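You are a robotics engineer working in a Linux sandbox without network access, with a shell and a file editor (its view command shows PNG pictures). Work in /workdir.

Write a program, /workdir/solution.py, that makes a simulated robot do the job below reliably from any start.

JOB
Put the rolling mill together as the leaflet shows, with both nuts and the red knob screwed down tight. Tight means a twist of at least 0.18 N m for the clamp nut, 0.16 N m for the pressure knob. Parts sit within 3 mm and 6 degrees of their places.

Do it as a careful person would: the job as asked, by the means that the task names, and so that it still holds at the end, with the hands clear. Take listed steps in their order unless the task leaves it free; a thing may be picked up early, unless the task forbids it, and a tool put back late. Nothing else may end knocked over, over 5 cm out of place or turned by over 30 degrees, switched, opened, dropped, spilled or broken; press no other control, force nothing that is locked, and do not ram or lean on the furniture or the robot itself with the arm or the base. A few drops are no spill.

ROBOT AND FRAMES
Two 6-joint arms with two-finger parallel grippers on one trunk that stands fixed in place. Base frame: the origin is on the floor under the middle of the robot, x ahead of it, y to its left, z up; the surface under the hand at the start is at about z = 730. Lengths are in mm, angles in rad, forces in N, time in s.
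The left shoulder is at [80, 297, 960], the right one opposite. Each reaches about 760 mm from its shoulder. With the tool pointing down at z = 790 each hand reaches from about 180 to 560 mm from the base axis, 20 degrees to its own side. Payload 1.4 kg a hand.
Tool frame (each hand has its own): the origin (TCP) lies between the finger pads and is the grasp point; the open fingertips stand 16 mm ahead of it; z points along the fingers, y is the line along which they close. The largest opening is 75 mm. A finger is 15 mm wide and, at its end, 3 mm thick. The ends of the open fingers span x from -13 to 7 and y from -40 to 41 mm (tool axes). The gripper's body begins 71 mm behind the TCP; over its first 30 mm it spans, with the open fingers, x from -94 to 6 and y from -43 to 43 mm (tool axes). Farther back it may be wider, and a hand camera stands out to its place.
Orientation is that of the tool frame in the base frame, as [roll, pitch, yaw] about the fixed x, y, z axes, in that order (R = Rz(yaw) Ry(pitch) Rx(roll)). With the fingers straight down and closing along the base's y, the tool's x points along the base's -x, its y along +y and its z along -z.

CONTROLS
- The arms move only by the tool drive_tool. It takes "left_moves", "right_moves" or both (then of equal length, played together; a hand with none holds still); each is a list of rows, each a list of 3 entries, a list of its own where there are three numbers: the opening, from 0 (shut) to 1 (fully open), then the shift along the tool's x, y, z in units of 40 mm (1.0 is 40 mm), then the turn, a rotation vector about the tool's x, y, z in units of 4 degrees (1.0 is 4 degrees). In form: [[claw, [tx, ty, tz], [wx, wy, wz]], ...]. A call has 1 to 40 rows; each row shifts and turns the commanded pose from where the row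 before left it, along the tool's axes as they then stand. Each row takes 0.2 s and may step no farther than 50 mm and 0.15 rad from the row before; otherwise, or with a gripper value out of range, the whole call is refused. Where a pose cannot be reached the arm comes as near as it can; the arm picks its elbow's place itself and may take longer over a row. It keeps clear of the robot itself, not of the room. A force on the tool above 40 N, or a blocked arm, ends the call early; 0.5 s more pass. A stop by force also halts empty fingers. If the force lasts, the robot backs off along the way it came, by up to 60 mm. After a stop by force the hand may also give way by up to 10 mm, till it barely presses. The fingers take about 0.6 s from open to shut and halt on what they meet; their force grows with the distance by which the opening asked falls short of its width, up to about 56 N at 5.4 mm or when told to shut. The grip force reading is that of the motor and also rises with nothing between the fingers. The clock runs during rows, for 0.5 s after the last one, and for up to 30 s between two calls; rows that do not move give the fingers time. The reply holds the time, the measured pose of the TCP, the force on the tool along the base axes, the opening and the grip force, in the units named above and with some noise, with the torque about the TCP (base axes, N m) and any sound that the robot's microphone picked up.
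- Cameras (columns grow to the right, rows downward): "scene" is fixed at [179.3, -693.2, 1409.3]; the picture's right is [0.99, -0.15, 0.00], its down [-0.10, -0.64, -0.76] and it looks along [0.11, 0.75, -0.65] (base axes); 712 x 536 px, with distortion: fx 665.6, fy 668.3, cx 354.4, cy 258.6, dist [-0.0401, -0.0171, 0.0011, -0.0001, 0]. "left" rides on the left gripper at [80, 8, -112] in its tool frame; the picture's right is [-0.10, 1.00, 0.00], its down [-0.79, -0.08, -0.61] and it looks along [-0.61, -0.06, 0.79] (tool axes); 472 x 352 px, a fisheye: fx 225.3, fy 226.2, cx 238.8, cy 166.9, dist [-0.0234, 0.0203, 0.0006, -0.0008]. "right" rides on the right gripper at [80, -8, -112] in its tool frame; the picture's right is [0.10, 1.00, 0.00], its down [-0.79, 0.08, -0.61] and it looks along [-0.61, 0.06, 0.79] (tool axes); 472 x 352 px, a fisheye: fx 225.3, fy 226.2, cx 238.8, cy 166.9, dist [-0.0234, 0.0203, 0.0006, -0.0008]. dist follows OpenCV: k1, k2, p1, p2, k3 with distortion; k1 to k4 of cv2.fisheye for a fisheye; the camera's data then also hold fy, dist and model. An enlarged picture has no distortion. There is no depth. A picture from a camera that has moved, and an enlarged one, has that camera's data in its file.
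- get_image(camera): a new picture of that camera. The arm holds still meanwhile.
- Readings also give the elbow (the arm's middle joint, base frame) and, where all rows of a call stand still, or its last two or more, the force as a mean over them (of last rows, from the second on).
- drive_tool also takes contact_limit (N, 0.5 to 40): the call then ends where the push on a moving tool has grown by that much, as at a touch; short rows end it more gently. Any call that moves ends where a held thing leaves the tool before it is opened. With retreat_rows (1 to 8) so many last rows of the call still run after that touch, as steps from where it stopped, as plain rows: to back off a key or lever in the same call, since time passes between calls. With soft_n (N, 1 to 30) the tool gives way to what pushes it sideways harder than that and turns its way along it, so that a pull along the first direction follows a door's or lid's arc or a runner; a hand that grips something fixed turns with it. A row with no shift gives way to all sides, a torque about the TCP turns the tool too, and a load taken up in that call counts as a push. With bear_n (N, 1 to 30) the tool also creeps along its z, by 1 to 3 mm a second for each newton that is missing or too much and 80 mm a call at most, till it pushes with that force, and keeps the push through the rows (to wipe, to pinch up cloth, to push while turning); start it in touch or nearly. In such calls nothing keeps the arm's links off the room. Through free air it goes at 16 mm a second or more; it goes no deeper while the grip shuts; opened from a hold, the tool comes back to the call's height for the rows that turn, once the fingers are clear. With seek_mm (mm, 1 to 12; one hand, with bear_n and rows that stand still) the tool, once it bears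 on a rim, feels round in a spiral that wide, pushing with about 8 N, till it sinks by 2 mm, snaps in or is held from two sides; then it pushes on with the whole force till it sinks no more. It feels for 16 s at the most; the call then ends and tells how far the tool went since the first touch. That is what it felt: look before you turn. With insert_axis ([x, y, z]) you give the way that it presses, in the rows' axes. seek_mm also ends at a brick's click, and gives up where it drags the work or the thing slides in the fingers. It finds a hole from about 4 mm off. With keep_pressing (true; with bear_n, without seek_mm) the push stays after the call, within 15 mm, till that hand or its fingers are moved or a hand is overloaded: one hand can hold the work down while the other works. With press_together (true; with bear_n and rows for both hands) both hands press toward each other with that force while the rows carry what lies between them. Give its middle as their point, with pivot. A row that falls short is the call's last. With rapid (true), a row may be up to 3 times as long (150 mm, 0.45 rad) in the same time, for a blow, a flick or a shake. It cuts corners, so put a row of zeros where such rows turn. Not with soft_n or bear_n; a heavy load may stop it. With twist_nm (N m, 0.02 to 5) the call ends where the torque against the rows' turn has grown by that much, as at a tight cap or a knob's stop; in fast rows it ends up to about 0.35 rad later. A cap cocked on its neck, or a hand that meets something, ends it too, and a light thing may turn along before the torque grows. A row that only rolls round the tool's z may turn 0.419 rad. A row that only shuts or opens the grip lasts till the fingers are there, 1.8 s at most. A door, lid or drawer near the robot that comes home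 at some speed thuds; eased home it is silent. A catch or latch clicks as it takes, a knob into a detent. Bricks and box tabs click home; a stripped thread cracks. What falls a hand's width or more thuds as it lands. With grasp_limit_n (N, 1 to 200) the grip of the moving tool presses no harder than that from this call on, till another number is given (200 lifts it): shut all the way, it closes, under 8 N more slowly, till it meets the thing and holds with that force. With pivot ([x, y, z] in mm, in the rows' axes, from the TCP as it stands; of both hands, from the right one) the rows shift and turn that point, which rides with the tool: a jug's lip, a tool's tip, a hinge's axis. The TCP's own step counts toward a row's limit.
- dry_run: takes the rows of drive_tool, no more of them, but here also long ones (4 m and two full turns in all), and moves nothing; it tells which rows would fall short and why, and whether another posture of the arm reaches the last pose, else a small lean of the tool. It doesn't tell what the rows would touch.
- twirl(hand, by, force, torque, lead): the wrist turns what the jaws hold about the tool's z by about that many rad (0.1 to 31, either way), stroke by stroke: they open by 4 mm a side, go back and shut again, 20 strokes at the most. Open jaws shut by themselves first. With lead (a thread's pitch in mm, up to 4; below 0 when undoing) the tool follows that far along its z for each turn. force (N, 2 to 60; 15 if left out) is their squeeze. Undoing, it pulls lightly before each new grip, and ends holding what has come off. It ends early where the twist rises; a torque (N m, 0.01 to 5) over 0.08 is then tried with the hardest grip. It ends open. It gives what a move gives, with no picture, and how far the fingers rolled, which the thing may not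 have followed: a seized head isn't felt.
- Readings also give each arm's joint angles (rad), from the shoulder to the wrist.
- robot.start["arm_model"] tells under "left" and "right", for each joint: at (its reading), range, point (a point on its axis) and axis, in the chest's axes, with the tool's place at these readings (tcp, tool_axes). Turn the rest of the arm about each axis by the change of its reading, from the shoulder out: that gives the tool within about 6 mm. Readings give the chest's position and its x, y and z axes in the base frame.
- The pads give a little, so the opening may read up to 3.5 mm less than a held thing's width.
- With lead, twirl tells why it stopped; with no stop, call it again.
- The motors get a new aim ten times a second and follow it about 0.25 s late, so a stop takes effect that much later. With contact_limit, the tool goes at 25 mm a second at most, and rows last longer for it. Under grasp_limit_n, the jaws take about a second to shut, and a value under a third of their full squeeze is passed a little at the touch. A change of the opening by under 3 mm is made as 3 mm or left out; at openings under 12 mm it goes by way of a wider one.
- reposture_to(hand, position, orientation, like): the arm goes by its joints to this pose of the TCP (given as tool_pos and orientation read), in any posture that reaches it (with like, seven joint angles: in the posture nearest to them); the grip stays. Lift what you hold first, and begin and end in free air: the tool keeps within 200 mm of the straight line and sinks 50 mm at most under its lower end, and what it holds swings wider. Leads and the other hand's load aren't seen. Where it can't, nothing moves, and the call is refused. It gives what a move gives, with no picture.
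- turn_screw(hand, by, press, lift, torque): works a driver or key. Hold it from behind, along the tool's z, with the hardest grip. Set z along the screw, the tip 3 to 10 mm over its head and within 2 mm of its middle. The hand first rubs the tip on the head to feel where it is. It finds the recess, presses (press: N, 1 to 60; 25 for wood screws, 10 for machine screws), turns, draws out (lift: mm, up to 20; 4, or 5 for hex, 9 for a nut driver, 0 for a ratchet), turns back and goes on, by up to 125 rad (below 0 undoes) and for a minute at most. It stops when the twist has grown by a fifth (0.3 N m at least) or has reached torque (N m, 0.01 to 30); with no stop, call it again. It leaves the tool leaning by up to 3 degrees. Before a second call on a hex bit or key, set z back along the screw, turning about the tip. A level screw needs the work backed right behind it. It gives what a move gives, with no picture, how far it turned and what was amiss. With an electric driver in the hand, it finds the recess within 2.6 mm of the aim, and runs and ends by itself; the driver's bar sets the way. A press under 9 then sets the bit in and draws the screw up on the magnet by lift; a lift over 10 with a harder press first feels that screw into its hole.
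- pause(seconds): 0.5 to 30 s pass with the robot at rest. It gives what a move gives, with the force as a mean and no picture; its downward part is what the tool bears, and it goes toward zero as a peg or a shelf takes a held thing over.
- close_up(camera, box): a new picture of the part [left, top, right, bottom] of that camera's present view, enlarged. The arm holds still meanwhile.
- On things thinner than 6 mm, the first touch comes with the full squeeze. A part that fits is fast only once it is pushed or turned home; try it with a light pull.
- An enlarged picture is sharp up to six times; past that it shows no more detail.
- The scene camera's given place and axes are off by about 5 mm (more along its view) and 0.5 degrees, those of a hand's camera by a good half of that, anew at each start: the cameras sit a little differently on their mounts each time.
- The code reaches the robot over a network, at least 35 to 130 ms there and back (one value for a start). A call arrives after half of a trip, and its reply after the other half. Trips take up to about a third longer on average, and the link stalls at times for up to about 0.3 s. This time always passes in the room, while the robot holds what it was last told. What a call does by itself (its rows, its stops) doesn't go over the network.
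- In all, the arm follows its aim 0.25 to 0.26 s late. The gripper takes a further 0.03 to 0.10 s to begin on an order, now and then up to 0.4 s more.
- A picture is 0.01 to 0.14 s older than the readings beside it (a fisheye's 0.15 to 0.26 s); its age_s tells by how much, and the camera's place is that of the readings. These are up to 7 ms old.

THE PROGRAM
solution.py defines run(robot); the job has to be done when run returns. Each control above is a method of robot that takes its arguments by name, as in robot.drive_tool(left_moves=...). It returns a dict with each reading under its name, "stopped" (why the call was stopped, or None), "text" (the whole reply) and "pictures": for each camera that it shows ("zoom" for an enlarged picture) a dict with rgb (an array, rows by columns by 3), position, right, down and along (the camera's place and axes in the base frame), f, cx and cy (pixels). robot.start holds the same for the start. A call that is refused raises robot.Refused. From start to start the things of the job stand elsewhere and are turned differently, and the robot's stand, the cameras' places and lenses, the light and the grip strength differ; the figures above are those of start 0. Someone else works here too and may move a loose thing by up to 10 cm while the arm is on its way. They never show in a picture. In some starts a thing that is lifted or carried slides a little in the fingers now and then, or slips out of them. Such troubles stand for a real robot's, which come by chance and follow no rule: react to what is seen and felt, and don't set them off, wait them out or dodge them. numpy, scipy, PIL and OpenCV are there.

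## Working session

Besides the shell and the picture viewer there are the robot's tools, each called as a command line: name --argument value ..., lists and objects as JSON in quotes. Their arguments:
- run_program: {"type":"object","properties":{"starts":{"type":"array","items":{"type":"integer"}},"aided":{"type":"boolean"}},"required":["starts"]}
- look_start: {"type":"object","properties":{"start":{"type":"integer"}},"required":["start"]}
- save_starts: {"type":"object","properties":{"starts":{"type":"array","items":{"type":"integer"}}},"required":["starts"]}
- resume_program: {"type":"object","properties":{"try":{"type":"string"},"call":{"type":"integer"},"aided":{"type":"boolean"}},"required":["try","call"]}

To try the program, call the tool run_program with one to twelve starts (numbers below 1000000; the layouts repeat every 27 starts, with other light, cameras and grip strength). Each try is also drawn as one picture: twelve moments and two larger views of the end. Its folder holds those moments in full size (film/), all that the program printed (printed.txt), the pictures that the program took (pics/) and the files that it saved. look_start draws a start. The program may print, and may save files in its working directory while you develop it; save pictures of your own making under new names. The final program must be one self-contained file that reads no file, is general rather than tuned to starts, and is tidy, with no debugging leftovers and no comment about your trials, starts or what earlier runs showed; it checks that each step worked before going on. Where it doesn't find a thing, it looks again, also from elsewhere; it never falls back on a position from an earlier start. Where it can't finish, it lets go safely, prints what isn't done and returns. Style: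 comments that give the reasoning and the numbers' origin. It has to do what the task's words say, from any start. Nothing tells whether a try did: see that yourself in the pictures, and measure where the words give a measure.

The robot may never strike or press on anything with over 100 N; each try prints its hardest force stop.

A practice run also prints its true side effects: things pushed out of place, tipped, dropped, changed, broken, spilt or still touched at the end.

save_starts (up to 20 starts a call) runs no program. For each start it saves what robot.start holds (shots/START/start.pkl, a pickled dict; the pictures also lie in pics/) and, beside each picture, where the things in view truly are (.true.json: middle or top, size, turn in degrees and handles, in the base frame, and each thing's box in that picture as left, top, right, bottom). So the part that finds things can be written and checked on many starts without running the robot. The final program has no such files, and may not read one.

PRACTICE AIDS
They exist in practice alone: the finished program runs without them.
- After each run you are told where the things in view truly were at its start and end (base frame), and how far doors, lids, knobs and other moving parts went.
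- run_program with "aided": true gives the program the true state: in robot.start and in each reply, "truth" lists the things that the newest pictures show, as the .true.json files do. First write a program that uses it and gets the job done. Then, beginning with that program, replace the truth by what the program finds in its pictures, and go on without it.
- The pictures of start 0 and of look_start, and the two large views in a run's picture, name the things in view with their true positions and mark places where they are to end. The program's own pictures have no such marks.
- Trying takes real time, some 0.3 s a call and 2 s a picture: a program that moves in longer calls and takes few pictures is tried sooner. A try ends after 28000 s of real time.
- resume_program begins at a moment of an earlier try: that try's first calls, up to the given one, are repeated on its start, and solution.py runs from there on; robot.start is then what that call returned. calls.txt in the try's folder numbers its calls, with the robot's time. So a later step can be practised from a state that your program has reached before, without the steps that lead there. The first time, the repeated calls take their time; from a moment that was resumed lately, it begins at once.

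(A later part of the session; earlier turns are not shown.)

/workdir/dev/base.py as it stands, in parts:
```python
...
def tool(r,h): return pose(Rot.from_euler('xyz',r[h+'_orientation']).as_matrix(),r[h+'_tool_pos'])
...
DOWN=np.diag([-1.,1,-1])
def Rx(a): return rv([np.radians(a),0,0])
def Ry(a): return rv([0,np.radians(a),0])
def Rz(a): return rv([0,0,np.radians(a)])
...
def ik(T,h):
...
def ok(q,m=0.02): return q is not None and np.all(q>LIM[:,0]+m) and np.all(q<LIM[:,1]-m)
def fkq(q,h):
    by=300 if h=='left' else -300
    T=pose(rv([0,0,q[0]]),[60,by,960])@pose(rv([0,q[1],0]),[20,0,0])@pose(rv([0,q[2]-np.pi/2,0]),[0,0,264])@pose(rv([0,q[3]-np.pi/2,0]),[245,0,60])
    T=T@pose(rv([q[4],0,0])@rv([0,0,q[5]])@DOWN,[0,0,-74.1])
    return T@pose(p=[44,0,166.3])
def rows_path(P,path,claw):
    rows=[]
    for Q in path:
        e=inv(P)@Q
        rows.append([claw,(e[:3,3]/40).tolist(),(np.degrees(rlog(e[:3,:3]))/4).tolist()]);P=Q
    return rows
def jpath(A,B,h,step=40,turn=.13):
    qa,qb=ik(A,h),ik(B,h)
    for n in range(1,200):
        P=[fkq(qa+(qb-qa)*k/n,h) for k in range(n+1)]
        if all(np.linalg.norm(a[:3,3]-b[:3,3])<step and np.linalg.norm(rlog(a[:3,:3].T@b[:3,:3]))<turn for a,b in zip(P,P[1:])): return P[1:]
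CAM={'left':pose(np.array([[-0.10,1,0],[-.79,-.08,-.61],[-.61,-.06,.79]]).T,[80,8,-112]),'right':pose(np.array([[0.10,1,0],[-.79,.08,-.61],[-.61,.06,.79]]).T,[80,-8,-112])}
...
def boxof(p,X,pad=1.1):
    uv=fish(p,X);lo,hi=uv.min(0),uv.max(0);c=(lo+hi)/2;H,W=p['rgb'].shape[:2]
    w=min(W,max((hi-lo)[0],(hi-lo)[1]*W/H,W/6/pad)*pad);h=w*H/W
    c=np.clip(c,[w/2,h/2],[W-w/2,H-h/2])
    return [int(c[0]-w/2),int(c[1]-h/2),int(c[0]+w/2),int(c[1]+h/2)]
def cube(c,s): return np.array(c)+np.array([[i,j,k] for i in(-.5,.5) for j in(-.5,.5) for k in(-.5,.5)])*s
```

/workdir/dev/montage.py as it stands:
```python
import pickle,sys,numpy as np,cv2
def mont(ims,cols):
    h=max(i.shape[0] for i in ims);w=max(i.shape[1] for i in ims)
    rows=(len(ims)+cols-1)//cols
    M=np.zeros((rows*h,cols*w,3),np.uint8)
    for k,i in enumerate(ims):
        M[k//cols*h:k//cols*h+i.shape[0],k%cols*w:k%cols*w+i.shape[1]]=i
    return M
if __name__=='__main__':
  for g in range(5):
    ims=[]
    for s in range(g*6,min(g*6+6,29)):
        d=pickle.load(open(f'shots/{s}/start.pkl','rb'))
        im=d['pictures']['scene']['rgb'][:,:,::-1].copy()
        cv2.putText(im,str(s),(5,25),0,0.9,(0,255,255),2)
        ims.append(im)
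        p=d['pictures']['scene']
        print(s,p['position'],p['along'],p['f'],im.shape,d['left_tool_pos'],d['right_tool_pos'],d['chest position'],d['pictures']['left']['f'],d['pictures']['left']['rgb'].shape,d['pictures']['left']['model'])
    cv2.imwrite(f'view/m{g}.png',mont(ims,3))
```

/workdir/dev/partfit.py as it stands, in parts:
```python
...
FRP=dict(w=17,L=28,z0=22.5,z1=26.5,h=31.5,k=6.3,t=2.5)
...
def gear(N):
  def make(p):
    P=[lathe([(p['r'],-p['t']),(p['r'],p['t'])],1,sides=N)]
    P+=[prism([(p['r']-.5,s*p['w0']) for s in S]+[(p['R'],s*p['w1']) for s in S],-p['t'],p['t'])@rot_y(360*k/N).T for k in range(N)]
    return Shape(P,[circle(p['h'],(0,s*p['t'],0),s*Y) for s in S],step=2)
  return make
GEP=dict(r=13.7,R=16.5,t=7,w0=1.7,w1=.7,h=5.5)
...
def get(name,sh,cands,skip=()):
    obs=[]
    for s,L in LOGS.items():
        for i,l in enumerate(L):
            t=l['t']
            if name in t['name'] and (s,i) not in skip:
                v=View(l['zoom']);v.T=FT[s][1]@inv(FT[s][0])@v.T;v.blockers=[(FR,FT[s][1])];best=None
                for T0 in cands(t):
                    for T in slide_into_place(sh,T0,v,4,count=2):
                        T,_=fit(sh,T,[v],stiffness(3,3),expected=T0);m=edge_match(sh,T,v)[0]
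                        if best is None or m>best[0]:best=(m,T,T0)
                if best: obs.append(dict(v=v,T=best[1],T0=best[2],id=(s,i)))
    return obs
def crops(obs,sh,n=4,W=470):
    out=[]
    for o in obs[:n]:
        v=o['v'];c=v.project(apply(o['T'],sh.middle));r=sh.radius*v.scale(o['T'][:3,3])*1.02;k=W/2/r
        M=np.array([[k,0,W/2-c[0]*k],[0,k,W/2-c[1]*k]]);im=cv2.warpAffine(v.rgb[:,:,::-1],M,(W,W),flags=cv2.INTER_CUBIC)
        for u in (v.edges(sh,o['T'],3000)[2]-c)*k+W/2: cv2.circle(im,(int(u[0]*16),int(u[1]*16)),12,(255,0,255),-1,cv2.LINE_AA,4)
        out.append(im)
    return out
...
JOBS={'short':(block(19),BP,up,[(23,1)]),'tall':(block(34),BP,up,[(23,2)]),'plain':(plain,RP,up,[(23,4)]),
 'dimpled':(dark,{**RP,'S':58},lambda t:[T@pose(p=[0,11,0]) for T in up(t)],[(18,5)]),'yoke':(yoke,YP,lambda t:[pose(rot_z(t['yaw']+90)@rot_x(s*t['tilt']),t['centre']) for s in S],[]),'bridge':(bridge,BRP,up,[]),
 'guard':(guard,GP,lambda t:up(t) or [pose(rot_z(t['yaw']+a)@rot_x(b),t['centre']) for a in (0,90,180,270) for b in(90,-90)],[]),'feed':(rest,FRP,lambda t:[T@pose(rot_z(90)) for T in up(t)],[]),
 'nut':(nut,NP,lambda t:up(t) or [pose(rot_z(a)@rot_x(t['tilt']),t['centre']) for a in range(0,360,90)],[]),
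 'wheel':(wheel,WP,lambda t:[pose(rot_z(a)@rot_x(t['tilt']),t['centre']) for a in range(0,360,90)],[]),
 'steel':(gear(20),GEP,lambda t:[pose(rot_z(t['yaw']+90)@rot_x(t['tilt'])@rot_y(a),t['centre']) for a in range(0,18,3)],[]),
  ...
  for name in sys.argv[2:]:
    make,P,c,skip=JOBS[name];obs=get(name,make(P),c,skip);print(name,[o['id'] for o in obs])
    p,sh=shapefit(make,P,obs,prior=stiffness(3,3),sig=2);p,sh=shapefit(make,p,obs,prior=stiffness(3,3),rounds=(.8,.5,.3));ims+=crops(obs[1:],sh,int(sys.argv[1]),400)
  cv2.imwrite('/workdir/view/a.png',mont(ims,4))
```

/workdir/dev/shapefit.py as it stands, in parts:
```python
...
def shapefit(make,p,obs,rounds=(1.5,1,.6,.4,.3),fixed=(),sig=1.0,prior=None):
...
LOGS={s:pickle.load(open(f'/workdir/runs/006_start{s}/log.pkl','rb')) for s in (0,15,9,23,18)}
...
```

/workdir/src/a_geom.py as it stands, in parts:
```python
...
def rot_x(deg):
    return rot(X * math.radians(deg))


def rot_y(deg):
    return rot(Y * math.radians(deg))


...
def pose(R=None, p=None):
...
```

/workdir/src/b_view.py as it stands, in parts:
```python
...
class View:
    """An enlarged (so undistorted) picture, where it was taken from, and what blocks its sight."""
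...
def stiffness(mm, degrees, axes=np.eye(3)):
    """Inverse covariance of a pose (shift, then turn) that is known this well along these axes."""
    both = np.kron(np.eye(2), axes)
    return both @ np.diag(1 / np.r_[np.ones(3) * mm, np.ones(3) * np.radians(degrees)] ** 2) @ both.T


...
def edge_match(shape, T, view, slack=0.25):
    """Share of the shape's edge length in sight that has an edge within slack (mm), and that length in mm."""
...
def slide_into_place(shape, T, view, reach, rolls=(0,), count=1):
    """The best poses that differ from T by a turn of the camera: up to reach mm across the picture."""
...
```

View /workdir/view/a.png

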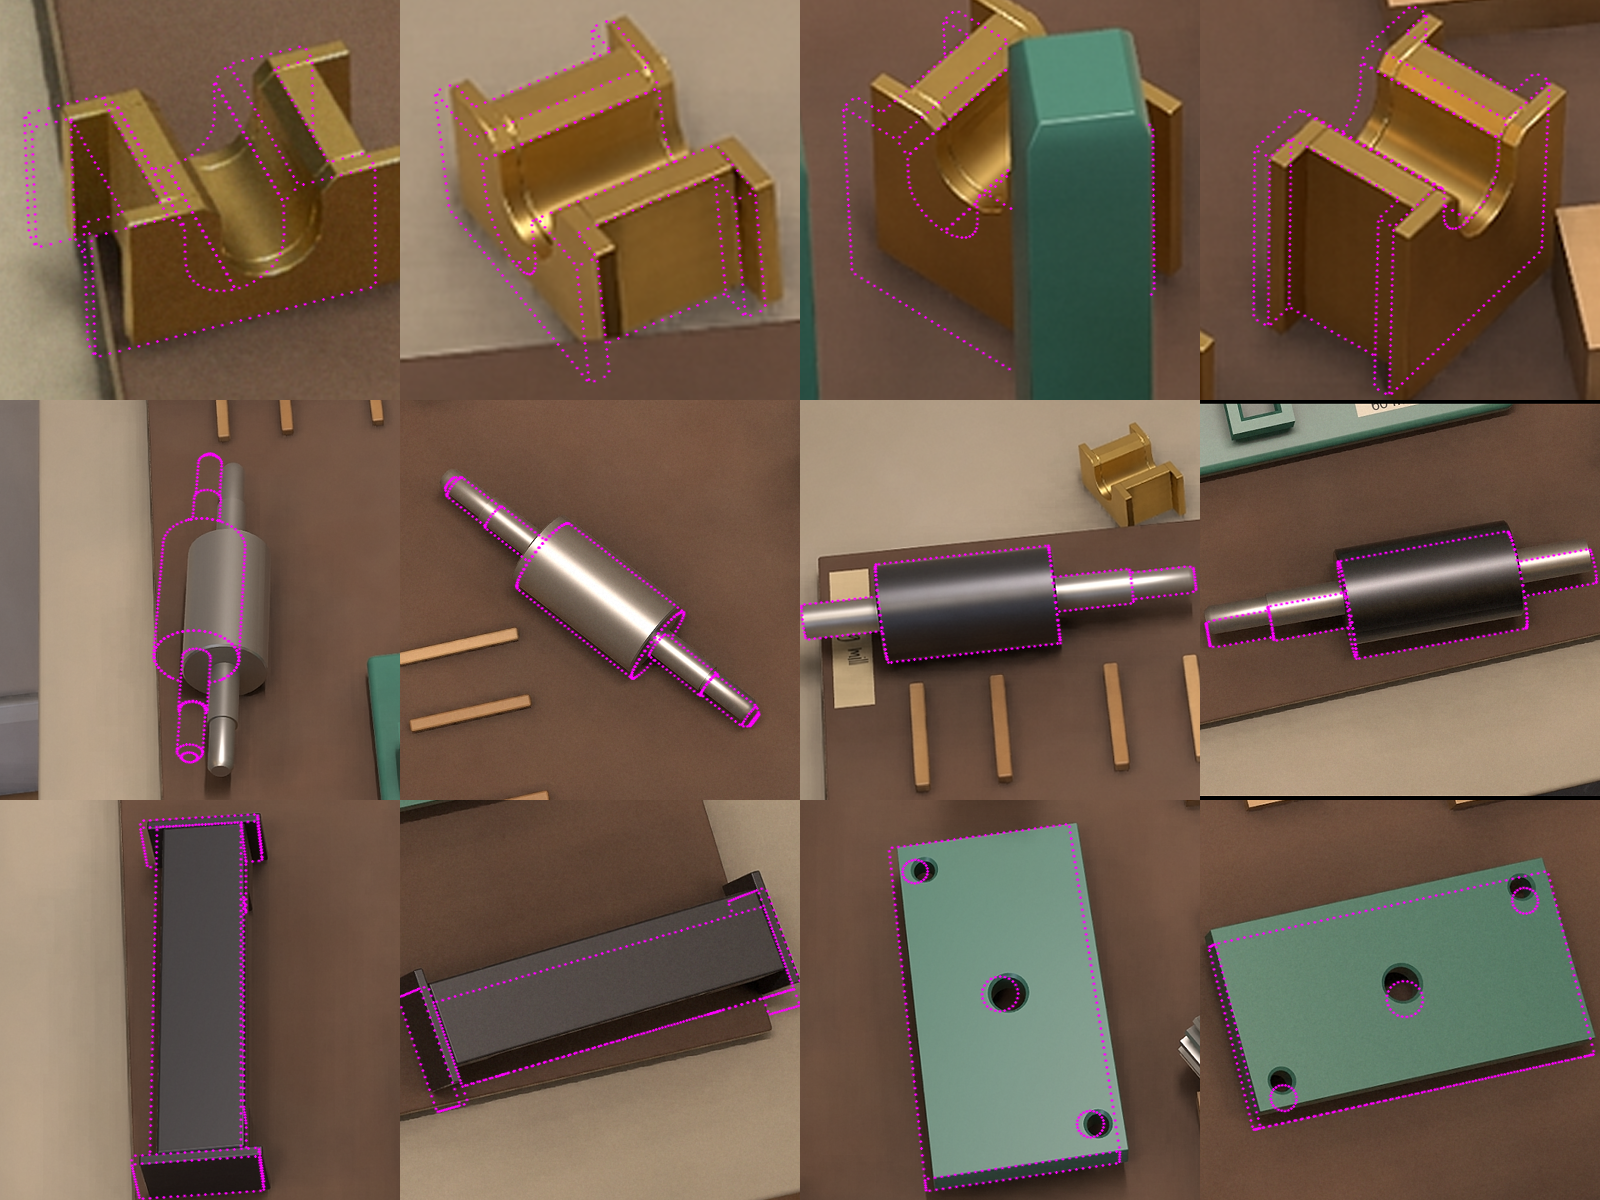

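```bash
cd /workdir/dev; sed -i 's/slide_into_place(sh,T0,v,4,count=2)/slide_into_place(sh,T0,v,14,count=3)/; s/T,_=fit(sh,T,\[v\],stiffness(3,3),expected=T0);m=/T,_=fit(sh,T,[v],stiffness(5,3),expected=T);m=/; s/best=(m,T,T0)/best=(m,T,T,T0)/; s/T0=best\[2\],id/T0=best[2],TT=best[3],id/' partfit.py
sed -i "s/print(name,\[o\['id'\] for o in obs\])/print(name,' '.join(str(o['id'])+str(np.round(offset(o['T'],o['TT'])[:3]).astype(int)) for o in obs[:5]))/; s/,sig=2);p,sh/,sig=2,rounds=(1.5,1,.7,.5));p,sh/" partfit.py
python3 partfit.py 2 short tall plain dimpled yoke bridge | cut -c1-200; cp ../view/a.png ../view/b.png;  python3 partfit.py 2 guard feed nut wheel steel knob | cut -c1-200
```

```text
short (0, 0)[ 8  1 -3] (0, 1)[ 8  3 -5] (15, 0)[ 7  0 -1] (15, 1)[ 7  1 -4] (9, 0)[ 7 -5  3]
d=7.12(±0.12) r=6.25 w=13.01 t=12.07 ch=2.05 cw=1.92 W=17.92 e=9.40
match [0.61 0.68 0.76 0.81 0.84 0.79 0.71 0.73 0.71]
d=7.23(±0.12) r=6.25 w=12.99 t=12.07 ch=2.05 cw=1.92 W=17.92 e=9.40
match [0.6  0.68 0.76 0.81 0.85 0.8  0.71 0.73 0.72]
tall (0, 3)[ 6 -5  2] (15, 2)[ 7 -2  0] (15, 3)[ 7 -3  1] (9, 3)[ 7 -4  0] (23, 3)[ 7 -5  1]
d=6.55(±0.13) r=6.27 w=13.01 t=12.10 ch=2.08 cw=1.91 W=17.88 e=9.49
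match [0.77 0.83 0.79 0.81 0.88 0.71 0.76]
d=6.57(±0.13) r=6.26 w=13.01 t=12.10 ch=2.07 cw=1.91 W=17.87 e=9.50
match [0.77 0.83 0.79 0.82 0.89 0.71 0.76]
plain (0, 4)[ 7 -7  2] (15, 4)[ 8 -7  5] (9, 4)[ 7 -3  5] (18, 4)[ 6 -4  8]
R=17.03 c=0.56 b=30.56 r1=5.99 r2=4.94 r3=3.45(±0.14) s=56.80(±0.17) L=79.27(±0.18) tl=1.41(±0.21)
match [0.72 0.73 0.68 0.66]
R=17.02 c=0.61 b=30.66 r1=6.00 r2=4.95 r3=3.47(±0.14) s=56.85(±0.17) L=79.26(±0.17) tl=1.68(±0.21)
match [0.74 0.74 0.68 0.66]
dimpled (0, 5)[ 7 -2 -1] (15, 5)[ 7 -2  0] (9, 5)[ 6 -3  6] (23, 5)[ 6 -3  1]
R=16.99 c=-0.01 b=30.13 r1=6.02 r2=5.05 r3=3.54(±0.16) s=57.32(±0.20) L=79.80(±0.19) tl=1.94(±0.30) S=57.65(±0.16)
match [0.74 0.65 0.75 0.65]
R=17.00 c=0.01 b=30.16 r1=6.03 r2=5.05 r3=3.53(±0.16) s=57.29(±0.19) L=79.77(±0.19) tl=1.93(±0.30) S=57.42(±0.15)
match [0.75 0.64 0.76 0.64]
yoke (0, 6)[ 9  4 -8] (15, 6)[ 7  1 -7] (9, 6)[ 7 -4 -4] (23, 6)[ 9  1 -2] (18, 6)[ 7 -4 -6]
w=12.89 W=17.91 L0=53.96 L=56.59 u=-1.42(±0.16) f=35.73(±0.12) ft=13.11
match [0.87 0.71 0.86 0.72 0.77]
w=12.89 W=17.91 L0=53.96 L=56.59 u=-1.42(±0.16) f=35.73(±0.12) ft=13.10
match [0.87 0.72 0.86 0.72 0.77]
bridge (0, 7)[ 8 -1 -1] (15, 7)[ 7  0 -6] (9, 7)[ 8 -4 -4] (23, 7)[10  2 -3] (18, 7)[ 7 -3 -1]
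w=29.02 L=52.99(±0.10) r0=6.30 r1=4.30 hx=21.30 hy=44.08(±0.11)
match [0.92 0.95 0.92 0.9  0.86]
w=29.02 L=52.99(±0.10) r0=6.31 r1=4.30 hx=21.30 hy=44.08(±0.11)
match [0.92 0.95 0.92 0.9  0.86]
guard (0, 10)[11  2 -6] (15, 10)[ 7  1 -5] (9, 10)[ 5 -1  2] (23, 10)[12  6 -3] (18, 10)[ 9 -5 -8]
t=2.27 tt=2.69(±0.18) w=25.88 d=13.96 h=50.71
match [0.89 0.8  0.21 0.94 0.88]
t=2.19 tt=2.82(±0.18) w=25.89 d=13.96 h=50.76
match [0.9  0.8  0.22 0.94 0.88]
feed (0, 12)[ 7 -4 -5] (15, 12)[-5  4  3] (9, 12)[  1 -13   0] (23, 12)[ 5 -5 -4] (18, 12)[-4 -8 -1]
w=17.51(±0.11) L=27.29(±0.12) z0=22.30(±0.25) z1=27.05(±0.22) h=32.15(±0.24) k=5.83 t=2.25(±0.12)
match [0.35 0.26 0.35 0.39 0.39]
w=17.67 L=27.34(±0.11) z0=22.19(±0.23) z1=27.19(±0.21) h=32.22(±0.23) k=5.82 t=2.32(±0.11)
match [0.35 0.25 0.35 0.4  0.39]
nut (0, 13)[ 5 -8  6] (0, 14)[  6 -10  11] (15, 13)[ 8 -7  6] (15, 14)[ 4 -8  9] (9, 13)[ 5 -1  7]
R=11.93 c=0.94 z=-3.41 r=7.28(±0.10) h=3.65
match [0.75 0.79 0.78 0.82 0.71 0.74 0.8  0.89 0.61 0.48]
R=11.93 c=0.94 z=-3.41 r=7.29 h=3.65
match [0.75 0.79 0.78 0.82 0.72 0.74 0.8  0.89 0.61 0.48]
wheel (0, 11)[ 7 -4 -2] (15, 11)[ 7  1 -2] (9, 11)[ 7 -3 -3] (23, 11)[ 7 -3  1] (18, 11)[ 6 -3  2]
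R=35.44 c=1.37 c2=2.04 t=5.18 r=10.99 H=9.89 h=5.33
match [0.24 0.69 0.56 0.69 0.56]
R=35.43 c=1.30 c2=2.17 t=5.17 r=11.03 H=9.88 h=5.31
match [0.22 0.68 0.58 0.69 0.56]
steel (0, 8)[ 6 -6  8] (0, 9)[ 6 -2  1] (15, 8)[ 8  1 -2] (15, 9)[ 4 -8 14] (9, 8)[ 6  0 17]
r=13.65(±1.96) R=16.56 t=7.05 w0=1.47(±0.41) w1=0.77 h=5.09
match [0.62 0.51 0.63 0.57 0.67 0.61 0.55 0.5  0.36 0.64]
r=13.65(±0.98) R=16.56 t=7.04 w0=1.46(±0.21) w1=0.77 h=4.94
match [0.62 0.52 0.63 0.57 0.67 0.61 0.55 0.51 0.36 0.65]
knob (0, 15)[ 7 -6  2] (15, 15)[ 2 -6 10] (9, 15)[5 0 5] (23, 15)[  3 -13   6] (18, 15)[ 7 -2 -4]
R=17.85 c0=1.98 c1=1.71 c2=2.55(±0.13) z4=26.20(±0.12) z3=11.48 r2=6.02 z2=-10.27 r1=8.90 z1=-14.45 r0=4.85
match [0.72 0.61 0.61 0.81 0.6 ]
R=17.86 c0=1.99 c1=1.72 c2=2.59(±0.13) z4=26.24(±0.12) z3=11.51 r2=6.02 z2=-10.23 r1=8.90 z1=-14.38 r0=4.87
match [0.72 0.61 0.62 0.8  0.61]
```

View /workdir/view/a.png

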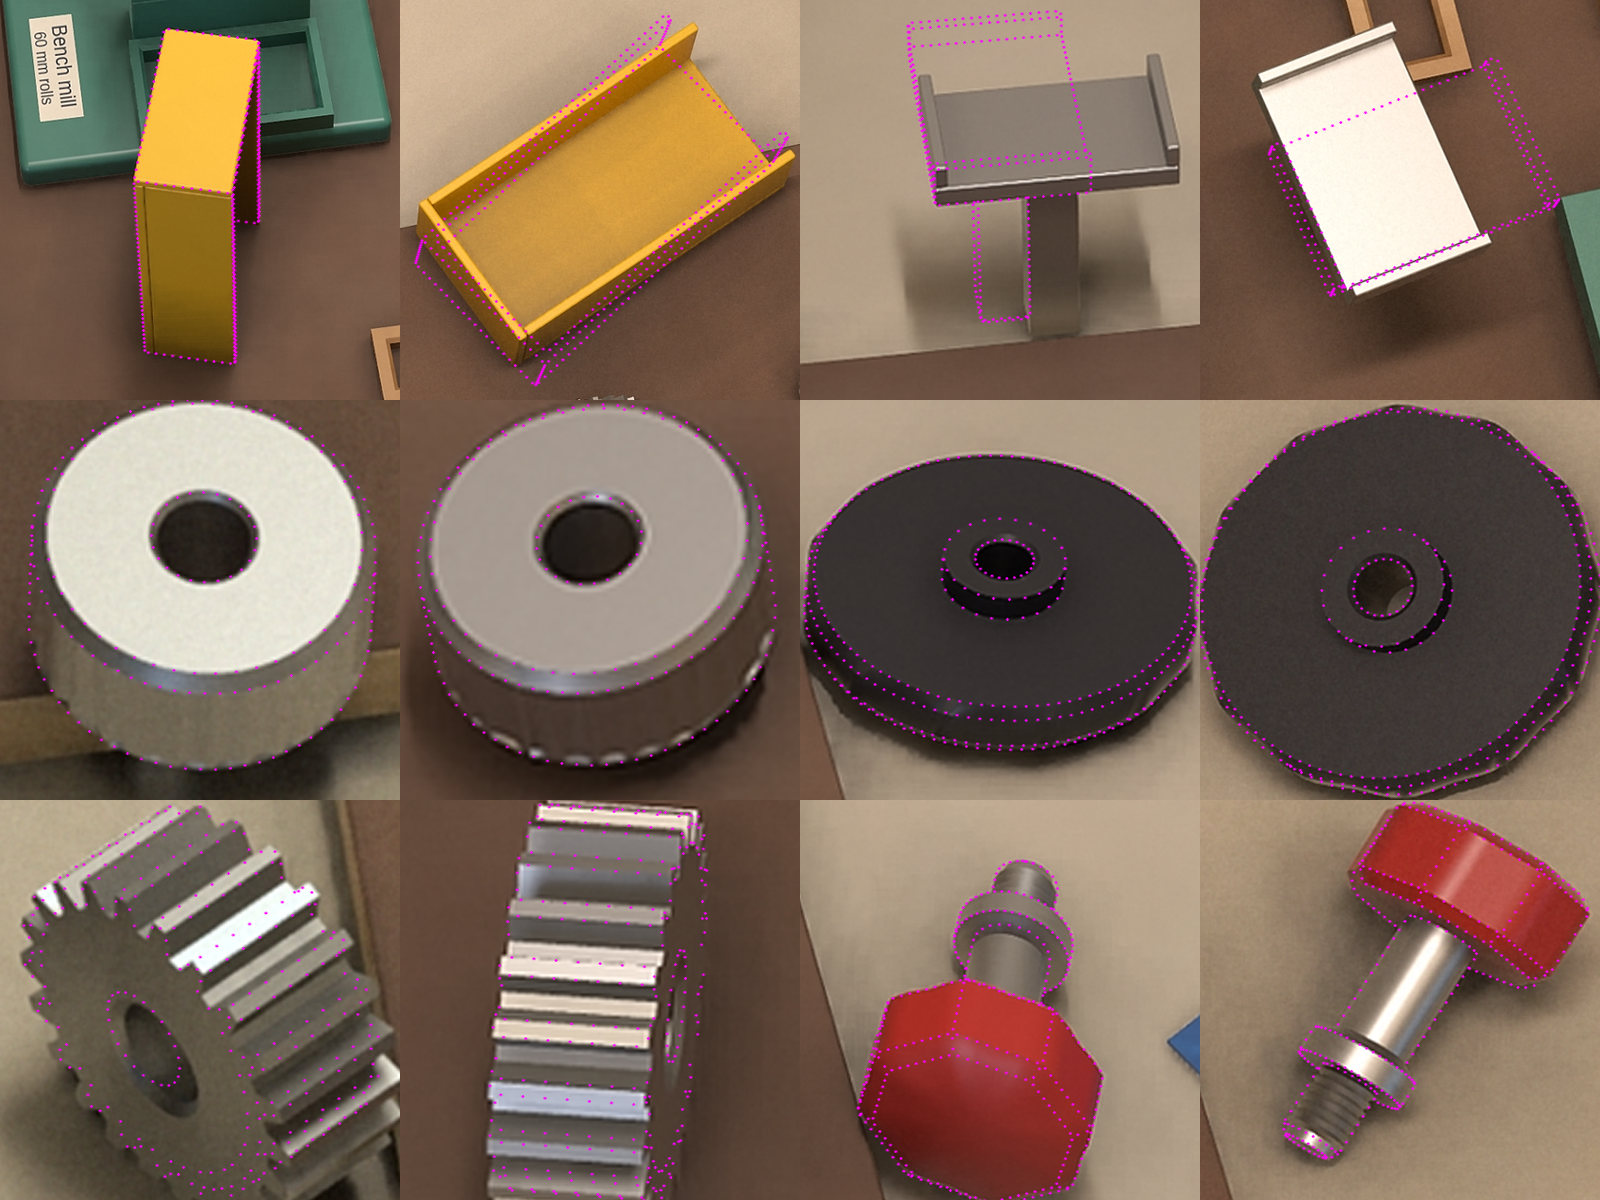

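```bash
cd /workdir/dev; python3 - <<'E'
from partfit import *
JOBS['feed']=(rest,FRP,up,[])
ims=[]
make,P,c,skip=JOBS['feed'];obs=get('feed',make(P),c,skip)
p,sh=shapefit(make,P,obs,prior=stiffness(3,3),sig=2,rounds=(1.5,1,.7,.5));p,sh=shapefit(make,p,obs,prior=stiffness(3,3),rounds=(.8,.5,.3));ims+=crops(obs[1:],sh,3,400)[::2]
v=View(LOGS[18][8]['zoom']);T=pose(rot_x(90),LOGS[18][8]['t']['centre'])
for N in (20,21,22,23,24):
    sh=gear(N)(GEP);b=[]
    for a in range(0,18,3):
        T1=slide_into_place(sh,T@pose(rot_y(a)),v,14)[0];T1,_=fit(sh,T1,[v],stiffness(8,3));b.append(edge_match(sh,T1,v)[0])
    print(N,max(b))
make=gear(22);obs=get('steel',make(GEP),JOBS['steel'][2])
p,sh=shapefit(make,GEP,obs,prior=stiffness(5,3),sig=2,rounds=(1,.7,.5,.3));ims+=crops(obs[1:],sh,9,400)[::7]
cv2.imwrite('/workdir/view/a.png',mont(ims,4))
E
```

```text
w=16.81 L=27.85 z0=22.38(±0.17) z1=26.82(±0.16) h=32.80(±0.18) k=5.87 t=2.40
match [0.76 0.79 0.85 0.75 0.77]
w=16.80 L=27.85 z0=22.25(±0.16) z1=26.68(±0.16) h=32.68(±0.17) k=5.87 t=2.40
match [0.75 0.8  0.85 0.75 0.77]
20 0.3540447947156243
21 0.26237118892365413
22 0.24460942231564836
23 0.24515532939303547
24 0.2199867395990743
r=13.71(±1.90) R=16.48 t=7.12 w0=1.74(±0.63) w1=0.67 h=5.31
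match [0.53 0.43 0.58 0.53 0.6  0.54 0.43 0.42 0.24 0.65]
```

View /workdir/view/a.png

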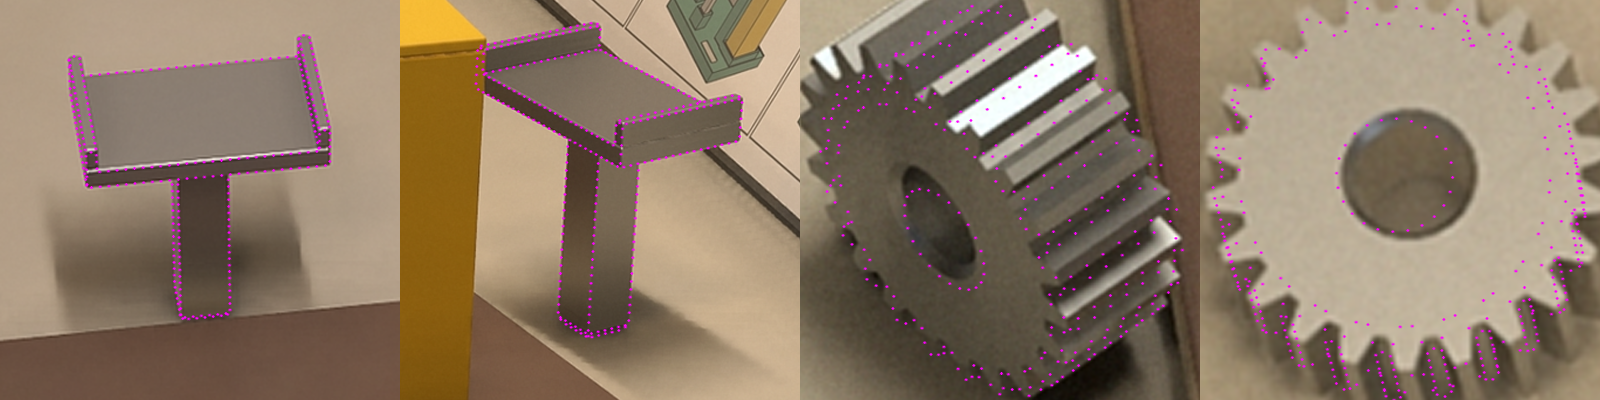

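```bash
cd /workdir/dev; python3 - <<'E'
from partfit import *
GEP.update(R=18.6,r=15.2,h=6.1,w0=1.9,w1=.6)
v=View(LOGS[18][8]['zoom']);T=pose(rot_x(90),LOGS[18][8]['t']['centre']);sc={}
for N in (18,20,21,22,24):
    sh=gear(N)(GEP);b=[]
    for a in range(0,18,3):
        T1=slide_into_place(sh,T@pose(rot_y(a)),v,14)[0];T1,_=fit(sh,T1,[v],stiffness(8,3));b.append(edge_match(sh,T1,v)[0])
    print(N,max(b));sc[N]=max(b)
make=gear(max(sc,key=sc.get));obs=get('steel',make(GEP),JOBS['steel'][2])
p,sh=shapefit(make,GEP,obs,prior=stiffness(5,3),sig=2,rounds=(1,.7,.5,.3));ims=crops(obs[1:],sh,9,400)[1::2]
cv2.imwrite('/workdir/view/a.png',mont(ims,4))
E
```

```text
18 0.33918715218946754
20 0.3468839199651258
21 0.43476002533675207
22 0.6838902678343395
24 0.3257291078036448
r=15.12(±1.97) R=18.57 t=7.06 w0=1.47(±0.35) w1=0.79 h=6.26
match [0.7  0.69 0.76 0.7  0.8  0.74 0.77 0.78 0.71 0.77]
```

View /workdir/view/a.png

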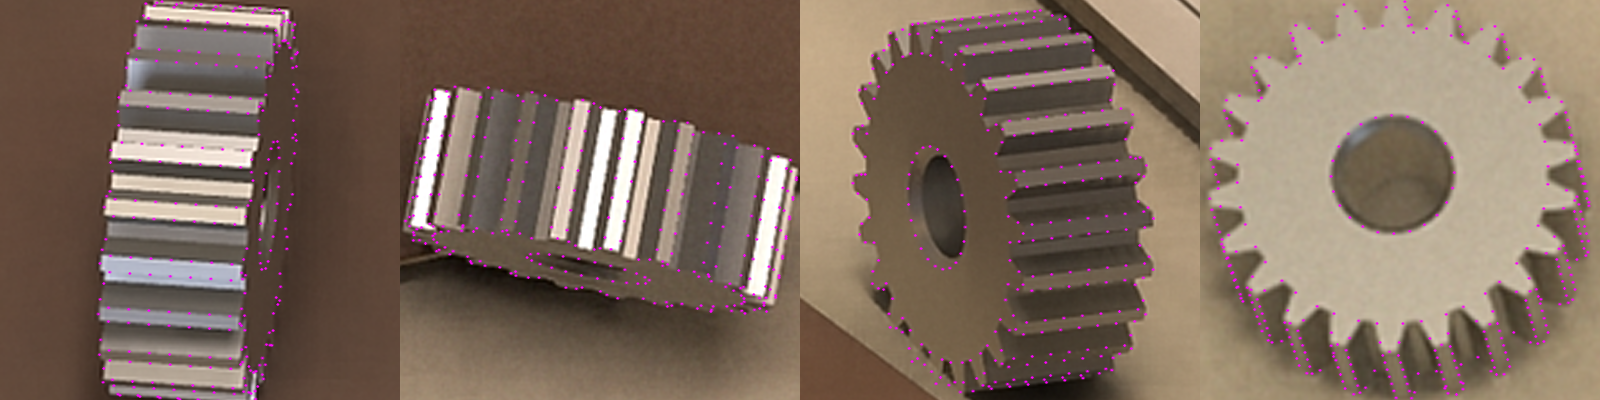

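```bash
cd /workdir
cat > solution.py <<'E'
import sys;sys.path.insert(0,'/workdir/dev')
from base import *
np.set_printoptions(precision=2,suppress=True,linewidth=150)
def run(robot):
    r=robot.start
    cmd={h:tool(r,h) for h in('left','right')}
    log=[];fr=[];cal=[]
    def go(h,T,claw=1,hold=1):
        q=ik(T,h)
        if not ok(q): return None
        rows=rows_path(cmd[h],jpath(cmd[h],T,h),claw)+[[claw,[0,0,0],[0,0,0]]]*hold
        for i in range(0,len(rows),40): r=robot.drive_tool(**{h+'_moves':rows[i:i+40]})
        cmd[h]=T
        if r['stopped']: print(r['stopped'],T[:3,3])
        return r
    F=np.array([t['centre'] for t in r['truth'] if t['name']=='bridge plate'][0])+[35,247,-13]
    p=r['pictures']['scene']
    home={'left':pose(DOWN,[250,380,1020]),'right':pose(DOWN,[250,-330,1020])}
    go('left',home['left'])
    if p['position'][1]<-800:
      h='right'
      for R,claw in ((DOWN,1),(Rz(-25)@DOWN,0.3),(Rz(65)@DOWN,1),(Rz(65)@DOWN,0.4),(Rz(-115)@DOWN,1),(Rz(-115)@DOWN,0),(Rx(-80)@DOWN,1),(Rx(-80)@DOWN,.4)):
        T=pose(R,[300,-330,900]) if R[2,2]<-.9 else pose(R,[300,-450,1050])
        r=go(h,T,claw,4)
        if not r: print('no');continue
        M=tool(r,h);g=robot.get_image(camera=h)['pictures'][h]
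        log.append(dict(h=h,r=r,hand=robot.close_up(camera=h,box=[140,110,340,310])['pictures']['zoom'],
          zoom=robot.close_up(camera='scene',box=boxof(p,cube(M[:3,3]+M[:3,:3]@[-10,0,-75],150)))['pictures']['zoom'],
          tip=robot.close_up(camera='scene',box=boxof(p,cube(M[:3,3]+M[:3,:3]@[-10,0,-15],70)))['pictures']['zoom']))
    for h in ('right','left'):
      T=pose(DOWN,[330,-200 if h=='right' else 260,930]);go(h,T);q=ik(T,h)
      if p['position'][1]<-800 and h=='right':
        for j in range(6):
          for d in [.006]*7+[-.006]*10:
            q=q.copy();q[j]+=d;r=go(h,fkq(q,h),1,0);fr.append((j,q,ik(tool(r,h),h),r[h+'_force'],r['clock']))
      rng=np.random.default_rng(1);n=0
      while n<30:
        R=Rz(rng.uniform(-150,150))@Ry(rng.uniform(-40,25))@Rx(rng.uniform(-35,35))@DOWN
        c=F+[0,0,50]-R@(Ry(rng.uniform(-30,-5))@Rx(rng.uniform(-20,20))@[0,0,rng.uniform(230,380)]);T=pose(R,c-R@CAM[h][:3,3])
        if T[2,3]<950 or T[0,3]<200 or T[0,3]>F[0]+90 or not ok(ik(T,h),.05) or min(P[2,3] for P in jpath(cmd[h],T,h))<925 or T[1,3]*(1 if h=='left' else -1)<-100: continue
        q0=ik(cmd[h],h);r=go(h,T,1,2);n+=1
        g=dict(robot.start['pictures'][h]);C=tool(r,h)@CAM[h];g.update(position=C[:3,3],right=C[:3,0],down=C[:3,1],along=C[:3,2])
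        cal.append(dict(h=h,r=r,q0=q0,qc=ik(T,h),zoom=robot.close_up(camera=h,box=boxof(g,cube(F+[-10,-15,60],[130,160,130]),1.0))['pictures']['zoom']))
      go(h,home[h])
    pickle.dump((log,fr,cal,F),open('log.pkl','wb'))
E
```

```text
(no output)
```

run_program --starts '[23,1]' --aided true

```text
start 23: the program ran to its end; ended at 306 s after 267 calls; force stops 0; side effects: none; picture: runs/008_start23/film.png
truly, at the start (base frame, mm): short bearing block middle [486.0, 351.0, 748.0], turned -27.0 degrees; short bearing block middle [543.0, 129.0, 748.0], turned 60.0 degrees; tall bearing block middle [476.0, 136.0, 756.0], turned -66.0 degrees; tall bearing block middle [333.0, 137.0, 756.0], turned 166.0 degrees; plain roller middle [343.0, 257.0, 756.0], turned -90.0 degrees; dimpled roller middle [474.0, 243.0, 756.0], turned -9.0 degrees; pressure yoke middle [326.0, -306.0, 748.0], turned 170.0 degrees; bridge plate middle [416.0, -213.0, 752.0], turned -90.0 degrees; steel gear middle [627.0, -193.0, 747.0], turned 170.0 degrees; steel gear middle [318.0, -29.0, 756.0], turned 129.0 degrees; gear guard middle [544.0, -45.0, 789.0], turned 171.0 degrees; hand wheel middle [675.0, 349.0, 740.0], turned 73.0 degrees; feed rest middle [633.0, 5.0, 761.0], turned -84.0 degrees; clamp nut middle [283.0, -102.0, 742.0], turned -90.0 degrees; clamp nut middle [428.0, -382.0, 737.0], turned 51.0 degrees; pressure knob middle [351.0, -210.0, 752.0], turned -76.0 degrees
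truly, at the end (base frame, mm): short bearing block middle [486.0, 351.0, 748.0], turned -27.0 degrees; short bearing block middle [543.0, 129.0, 748.0], turned 60.0 degrees; tall bearing block middle [476.0, 136.0, 756.0], turned -66.0 degrees; tall bearing block middle [333.0, 137.0, 756.0], turned 166.0 degrees; plain roller middle [343.0, 257.0, 756.0], turned -90.0 degrees; dimpled roller middle [474.0, 243.0, 756.0], turned -9.0 degrees; pressure yoke middle [326.0, -306.0, 748.0], turned 170.0 degrees; bridge plate middle [416.0, -213.0, 752.0], turned -90.0 degrees; steel gear middle [627.0, -193.0, 747.0], turned 170.0 degrees; steel gear middle [318.0, -29.0, 756.0], turned 129.0 degrees; gear guard middle [544.0, -45.0, 789.0], turned 171.0 degrees; hand wheel middle [675.0, 349.0, 740.0], turned 73.0 degrees; feed rest middle [633.0, 5.0, 761.0], turned -84.0 degrees; clamp nut middle [283.0, -102.0, 742.0], turned -90.0 degrees; clamp nut middle [428.0, -382.0, 737.0], turned 51.0 degrees; pressure knob middle [351.0, -210.0, 752.0], turned -76.0 degrees

start 1: the program ran to its end; ended at 220 s after 125 calls; force stops 0; side effects: none; picture: runs/008_start1/film.png
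truly, at the start (base frame, mm): short bearing block middle [382.0, 393.0, 748.0], turned -81.0 degrees; short bearing block middle [433.0, -41.0, 748.0], turned 95.0 degrees; tall bearing block middle [227.0, 33.0, 756.0], turned 89.0 degrees; tall bearing block middle [444.0, 196.0, 756.0], turned 58.0 degrees; plain roller middle [201.0, 277.0, 756.0], turned 73.0 degrees; dimpled roller middle [311.0, 296.0, 756.0], turned -90.0 degrees; pressure yoke middle [532.0, -322.0, 743.0], turned 31.0 degrees; bridge plate middle [316.0, -163.0, 752.0], turned -90.0 degrees; steel gear middle [590.0, -138.0, 747.0], turned -64.0 degrees; steel gear middle [297.0, -53.0, 756.0], turned 52.0 degrees; gear guard middle [401.0, -218.0, 789.0], turned -90.0 degrees; hand wheel middle [518.0, -6.0, 745.0], turned -180.0 degrees; feed rest middle [232.0, 113.0, 770.0], turned 65.0 degrees; clamp nut middle [434.0, 138.0, 746.0], turned 42.0 degrees; clamp nut middle [530.0, 241.0, 737.0], turned 178.0 degrees; pressure knob middle [432.0, -103.0, 752.0], turned 75.0 degrees
truly, at the end (base frame, mm): short bearing block middle [382.0, 393.0, 748.0], turned -81.0 degrees; short bearing block middle [433.0, -41.0, 748.0], turned 95.0 degrees; tall bearing block middle [227.0, 33.0, 756.0], turned 89.0 degrees; tall bearing block middle [444.0, 196.0, 756.0], turned 58.0 degrees; plain roller middle [201.0, 277.0, 756.0], turned 73.0 degrees; dimpled roller middle [311.0, 296.0, 756.0], turned -90.0 degrees; pressure yoke middle [532.0, -322.0, 743.0], turned 31.0 degrees; bridge plate middle [316.0, -163.0, 752.0], turned -90.0 degrees; steel gear middle [590.0, -138.0, 747.0], turned -64.0 degrees; steel gear middle [297.0, -53.0, 756.0], turned 52.0 degrees; gear guard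 middle [401.0, -218.0, 789.0], turned -90.0 degrees; hand wheel middle [518.0, -6.0, 745.0], turned -180.0 degrees; feed rest middle [232.0, 113.0, 770.0], turned 65.0 degrees; clamp nut middle [434.0, 138.0, 746.0], turned 42.0 degrees; clamp nut middle [530.0, 241.0, 737.0], turned 178.0 degrees; pressure knob middle [432.0, -103.0, 752.0], turned 75.0 degrees
```

```bash
cd /workdir; cat runs/008_start23/printed.txt; python3 - <<'E'
import sys,pickle,cv2,numpy as np
sys.path.insert(0,'dev')
from montage import mont
np.set_printoptions(precision=1,suppress=True,linewidth=170)
log,fr,cal,F=pickle.load(open('runs/008_start23/log.pkl','rb'))
cv2.imwrite('view/a.png',mont([log[i]['zoom']['rgb'][:,90:620,::-1] for i in (0,2,5,6)]+[log[i]['tip']['rgb'][:,90:620,::-1] for i in (0,3,4,7)],4))
for j in range(6):
    a=[f for f in fr if f[0]==j]
    print(j,'err',np.array([(f[2]-f[1])[j]*1000 for f in a]))
    print('  all last',(a[-1][2]-a[-1][1])*1000, a[1][4]-a[0][4])
E
```

```text
0 err [-6.9 -7.4 -5.3 -7.8 -5.6 -9.2 -7.1 -2.2  0.7  5.7  4.3  6.7  8.5  4.  10.3 14.2 11. ]
  all last [11.  -7.4  5.6  1.5 -5.9  3.4] 0.7999999999999972
1 err [-14.4 -20.4 -16.6 -22.4 -19.9 -18.1 -17.3  -9.4  -3.6   2.3   8.5  12.4  18.7  18.9  23.2  16.2  21.8]
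  all last [ 5.4 21.8  6.6  0.8 -5.5  4. ] 0.7000000000000028
2 err [  1.8  -3.9  -8.9  -2.7 -10.1 -16.4 -17.2 -11.2  -5.6   0.3   6.5  11.5  14.5  20.3  15.   20.5  18.3]
  all last [ 2.9 14.8 18.3 -0.8 -4.9  4.5] 0.7999999999999972
3 err [ -6.8 -12.8 -18.  -16.4 -13.7 -13.5 -13.   -7.1  -3.3   2.9   8.9   7.   11.   10.4   7.6  13.    9.9]
  all last [ 3.5 14.3 16.6  9.9 -4.6  3.9] 0.7999999999999972
4 err [-10.6 -16.6  -9.  -14.4 -10.5 -14.  -11.1  -2.6   3.4   6.9  12.9   8.2  12.   11.3  11.9   9.7  10.2]
  all last [ 1.6 15.1 13.6  5.7 10.2  5.9] 0.7999999999999972
5 err [ -1.1  -7.7 -11.9 -17.9 -16.8 -14.3 -18.2 -12.2  -7.5  -1.8   3.9   8.6  12.9  12.3  17.5  14.2  18.5]
  all last [ 2.  15.3 12.7  5.8  5.7 18.5] 0.7999999999999972
```

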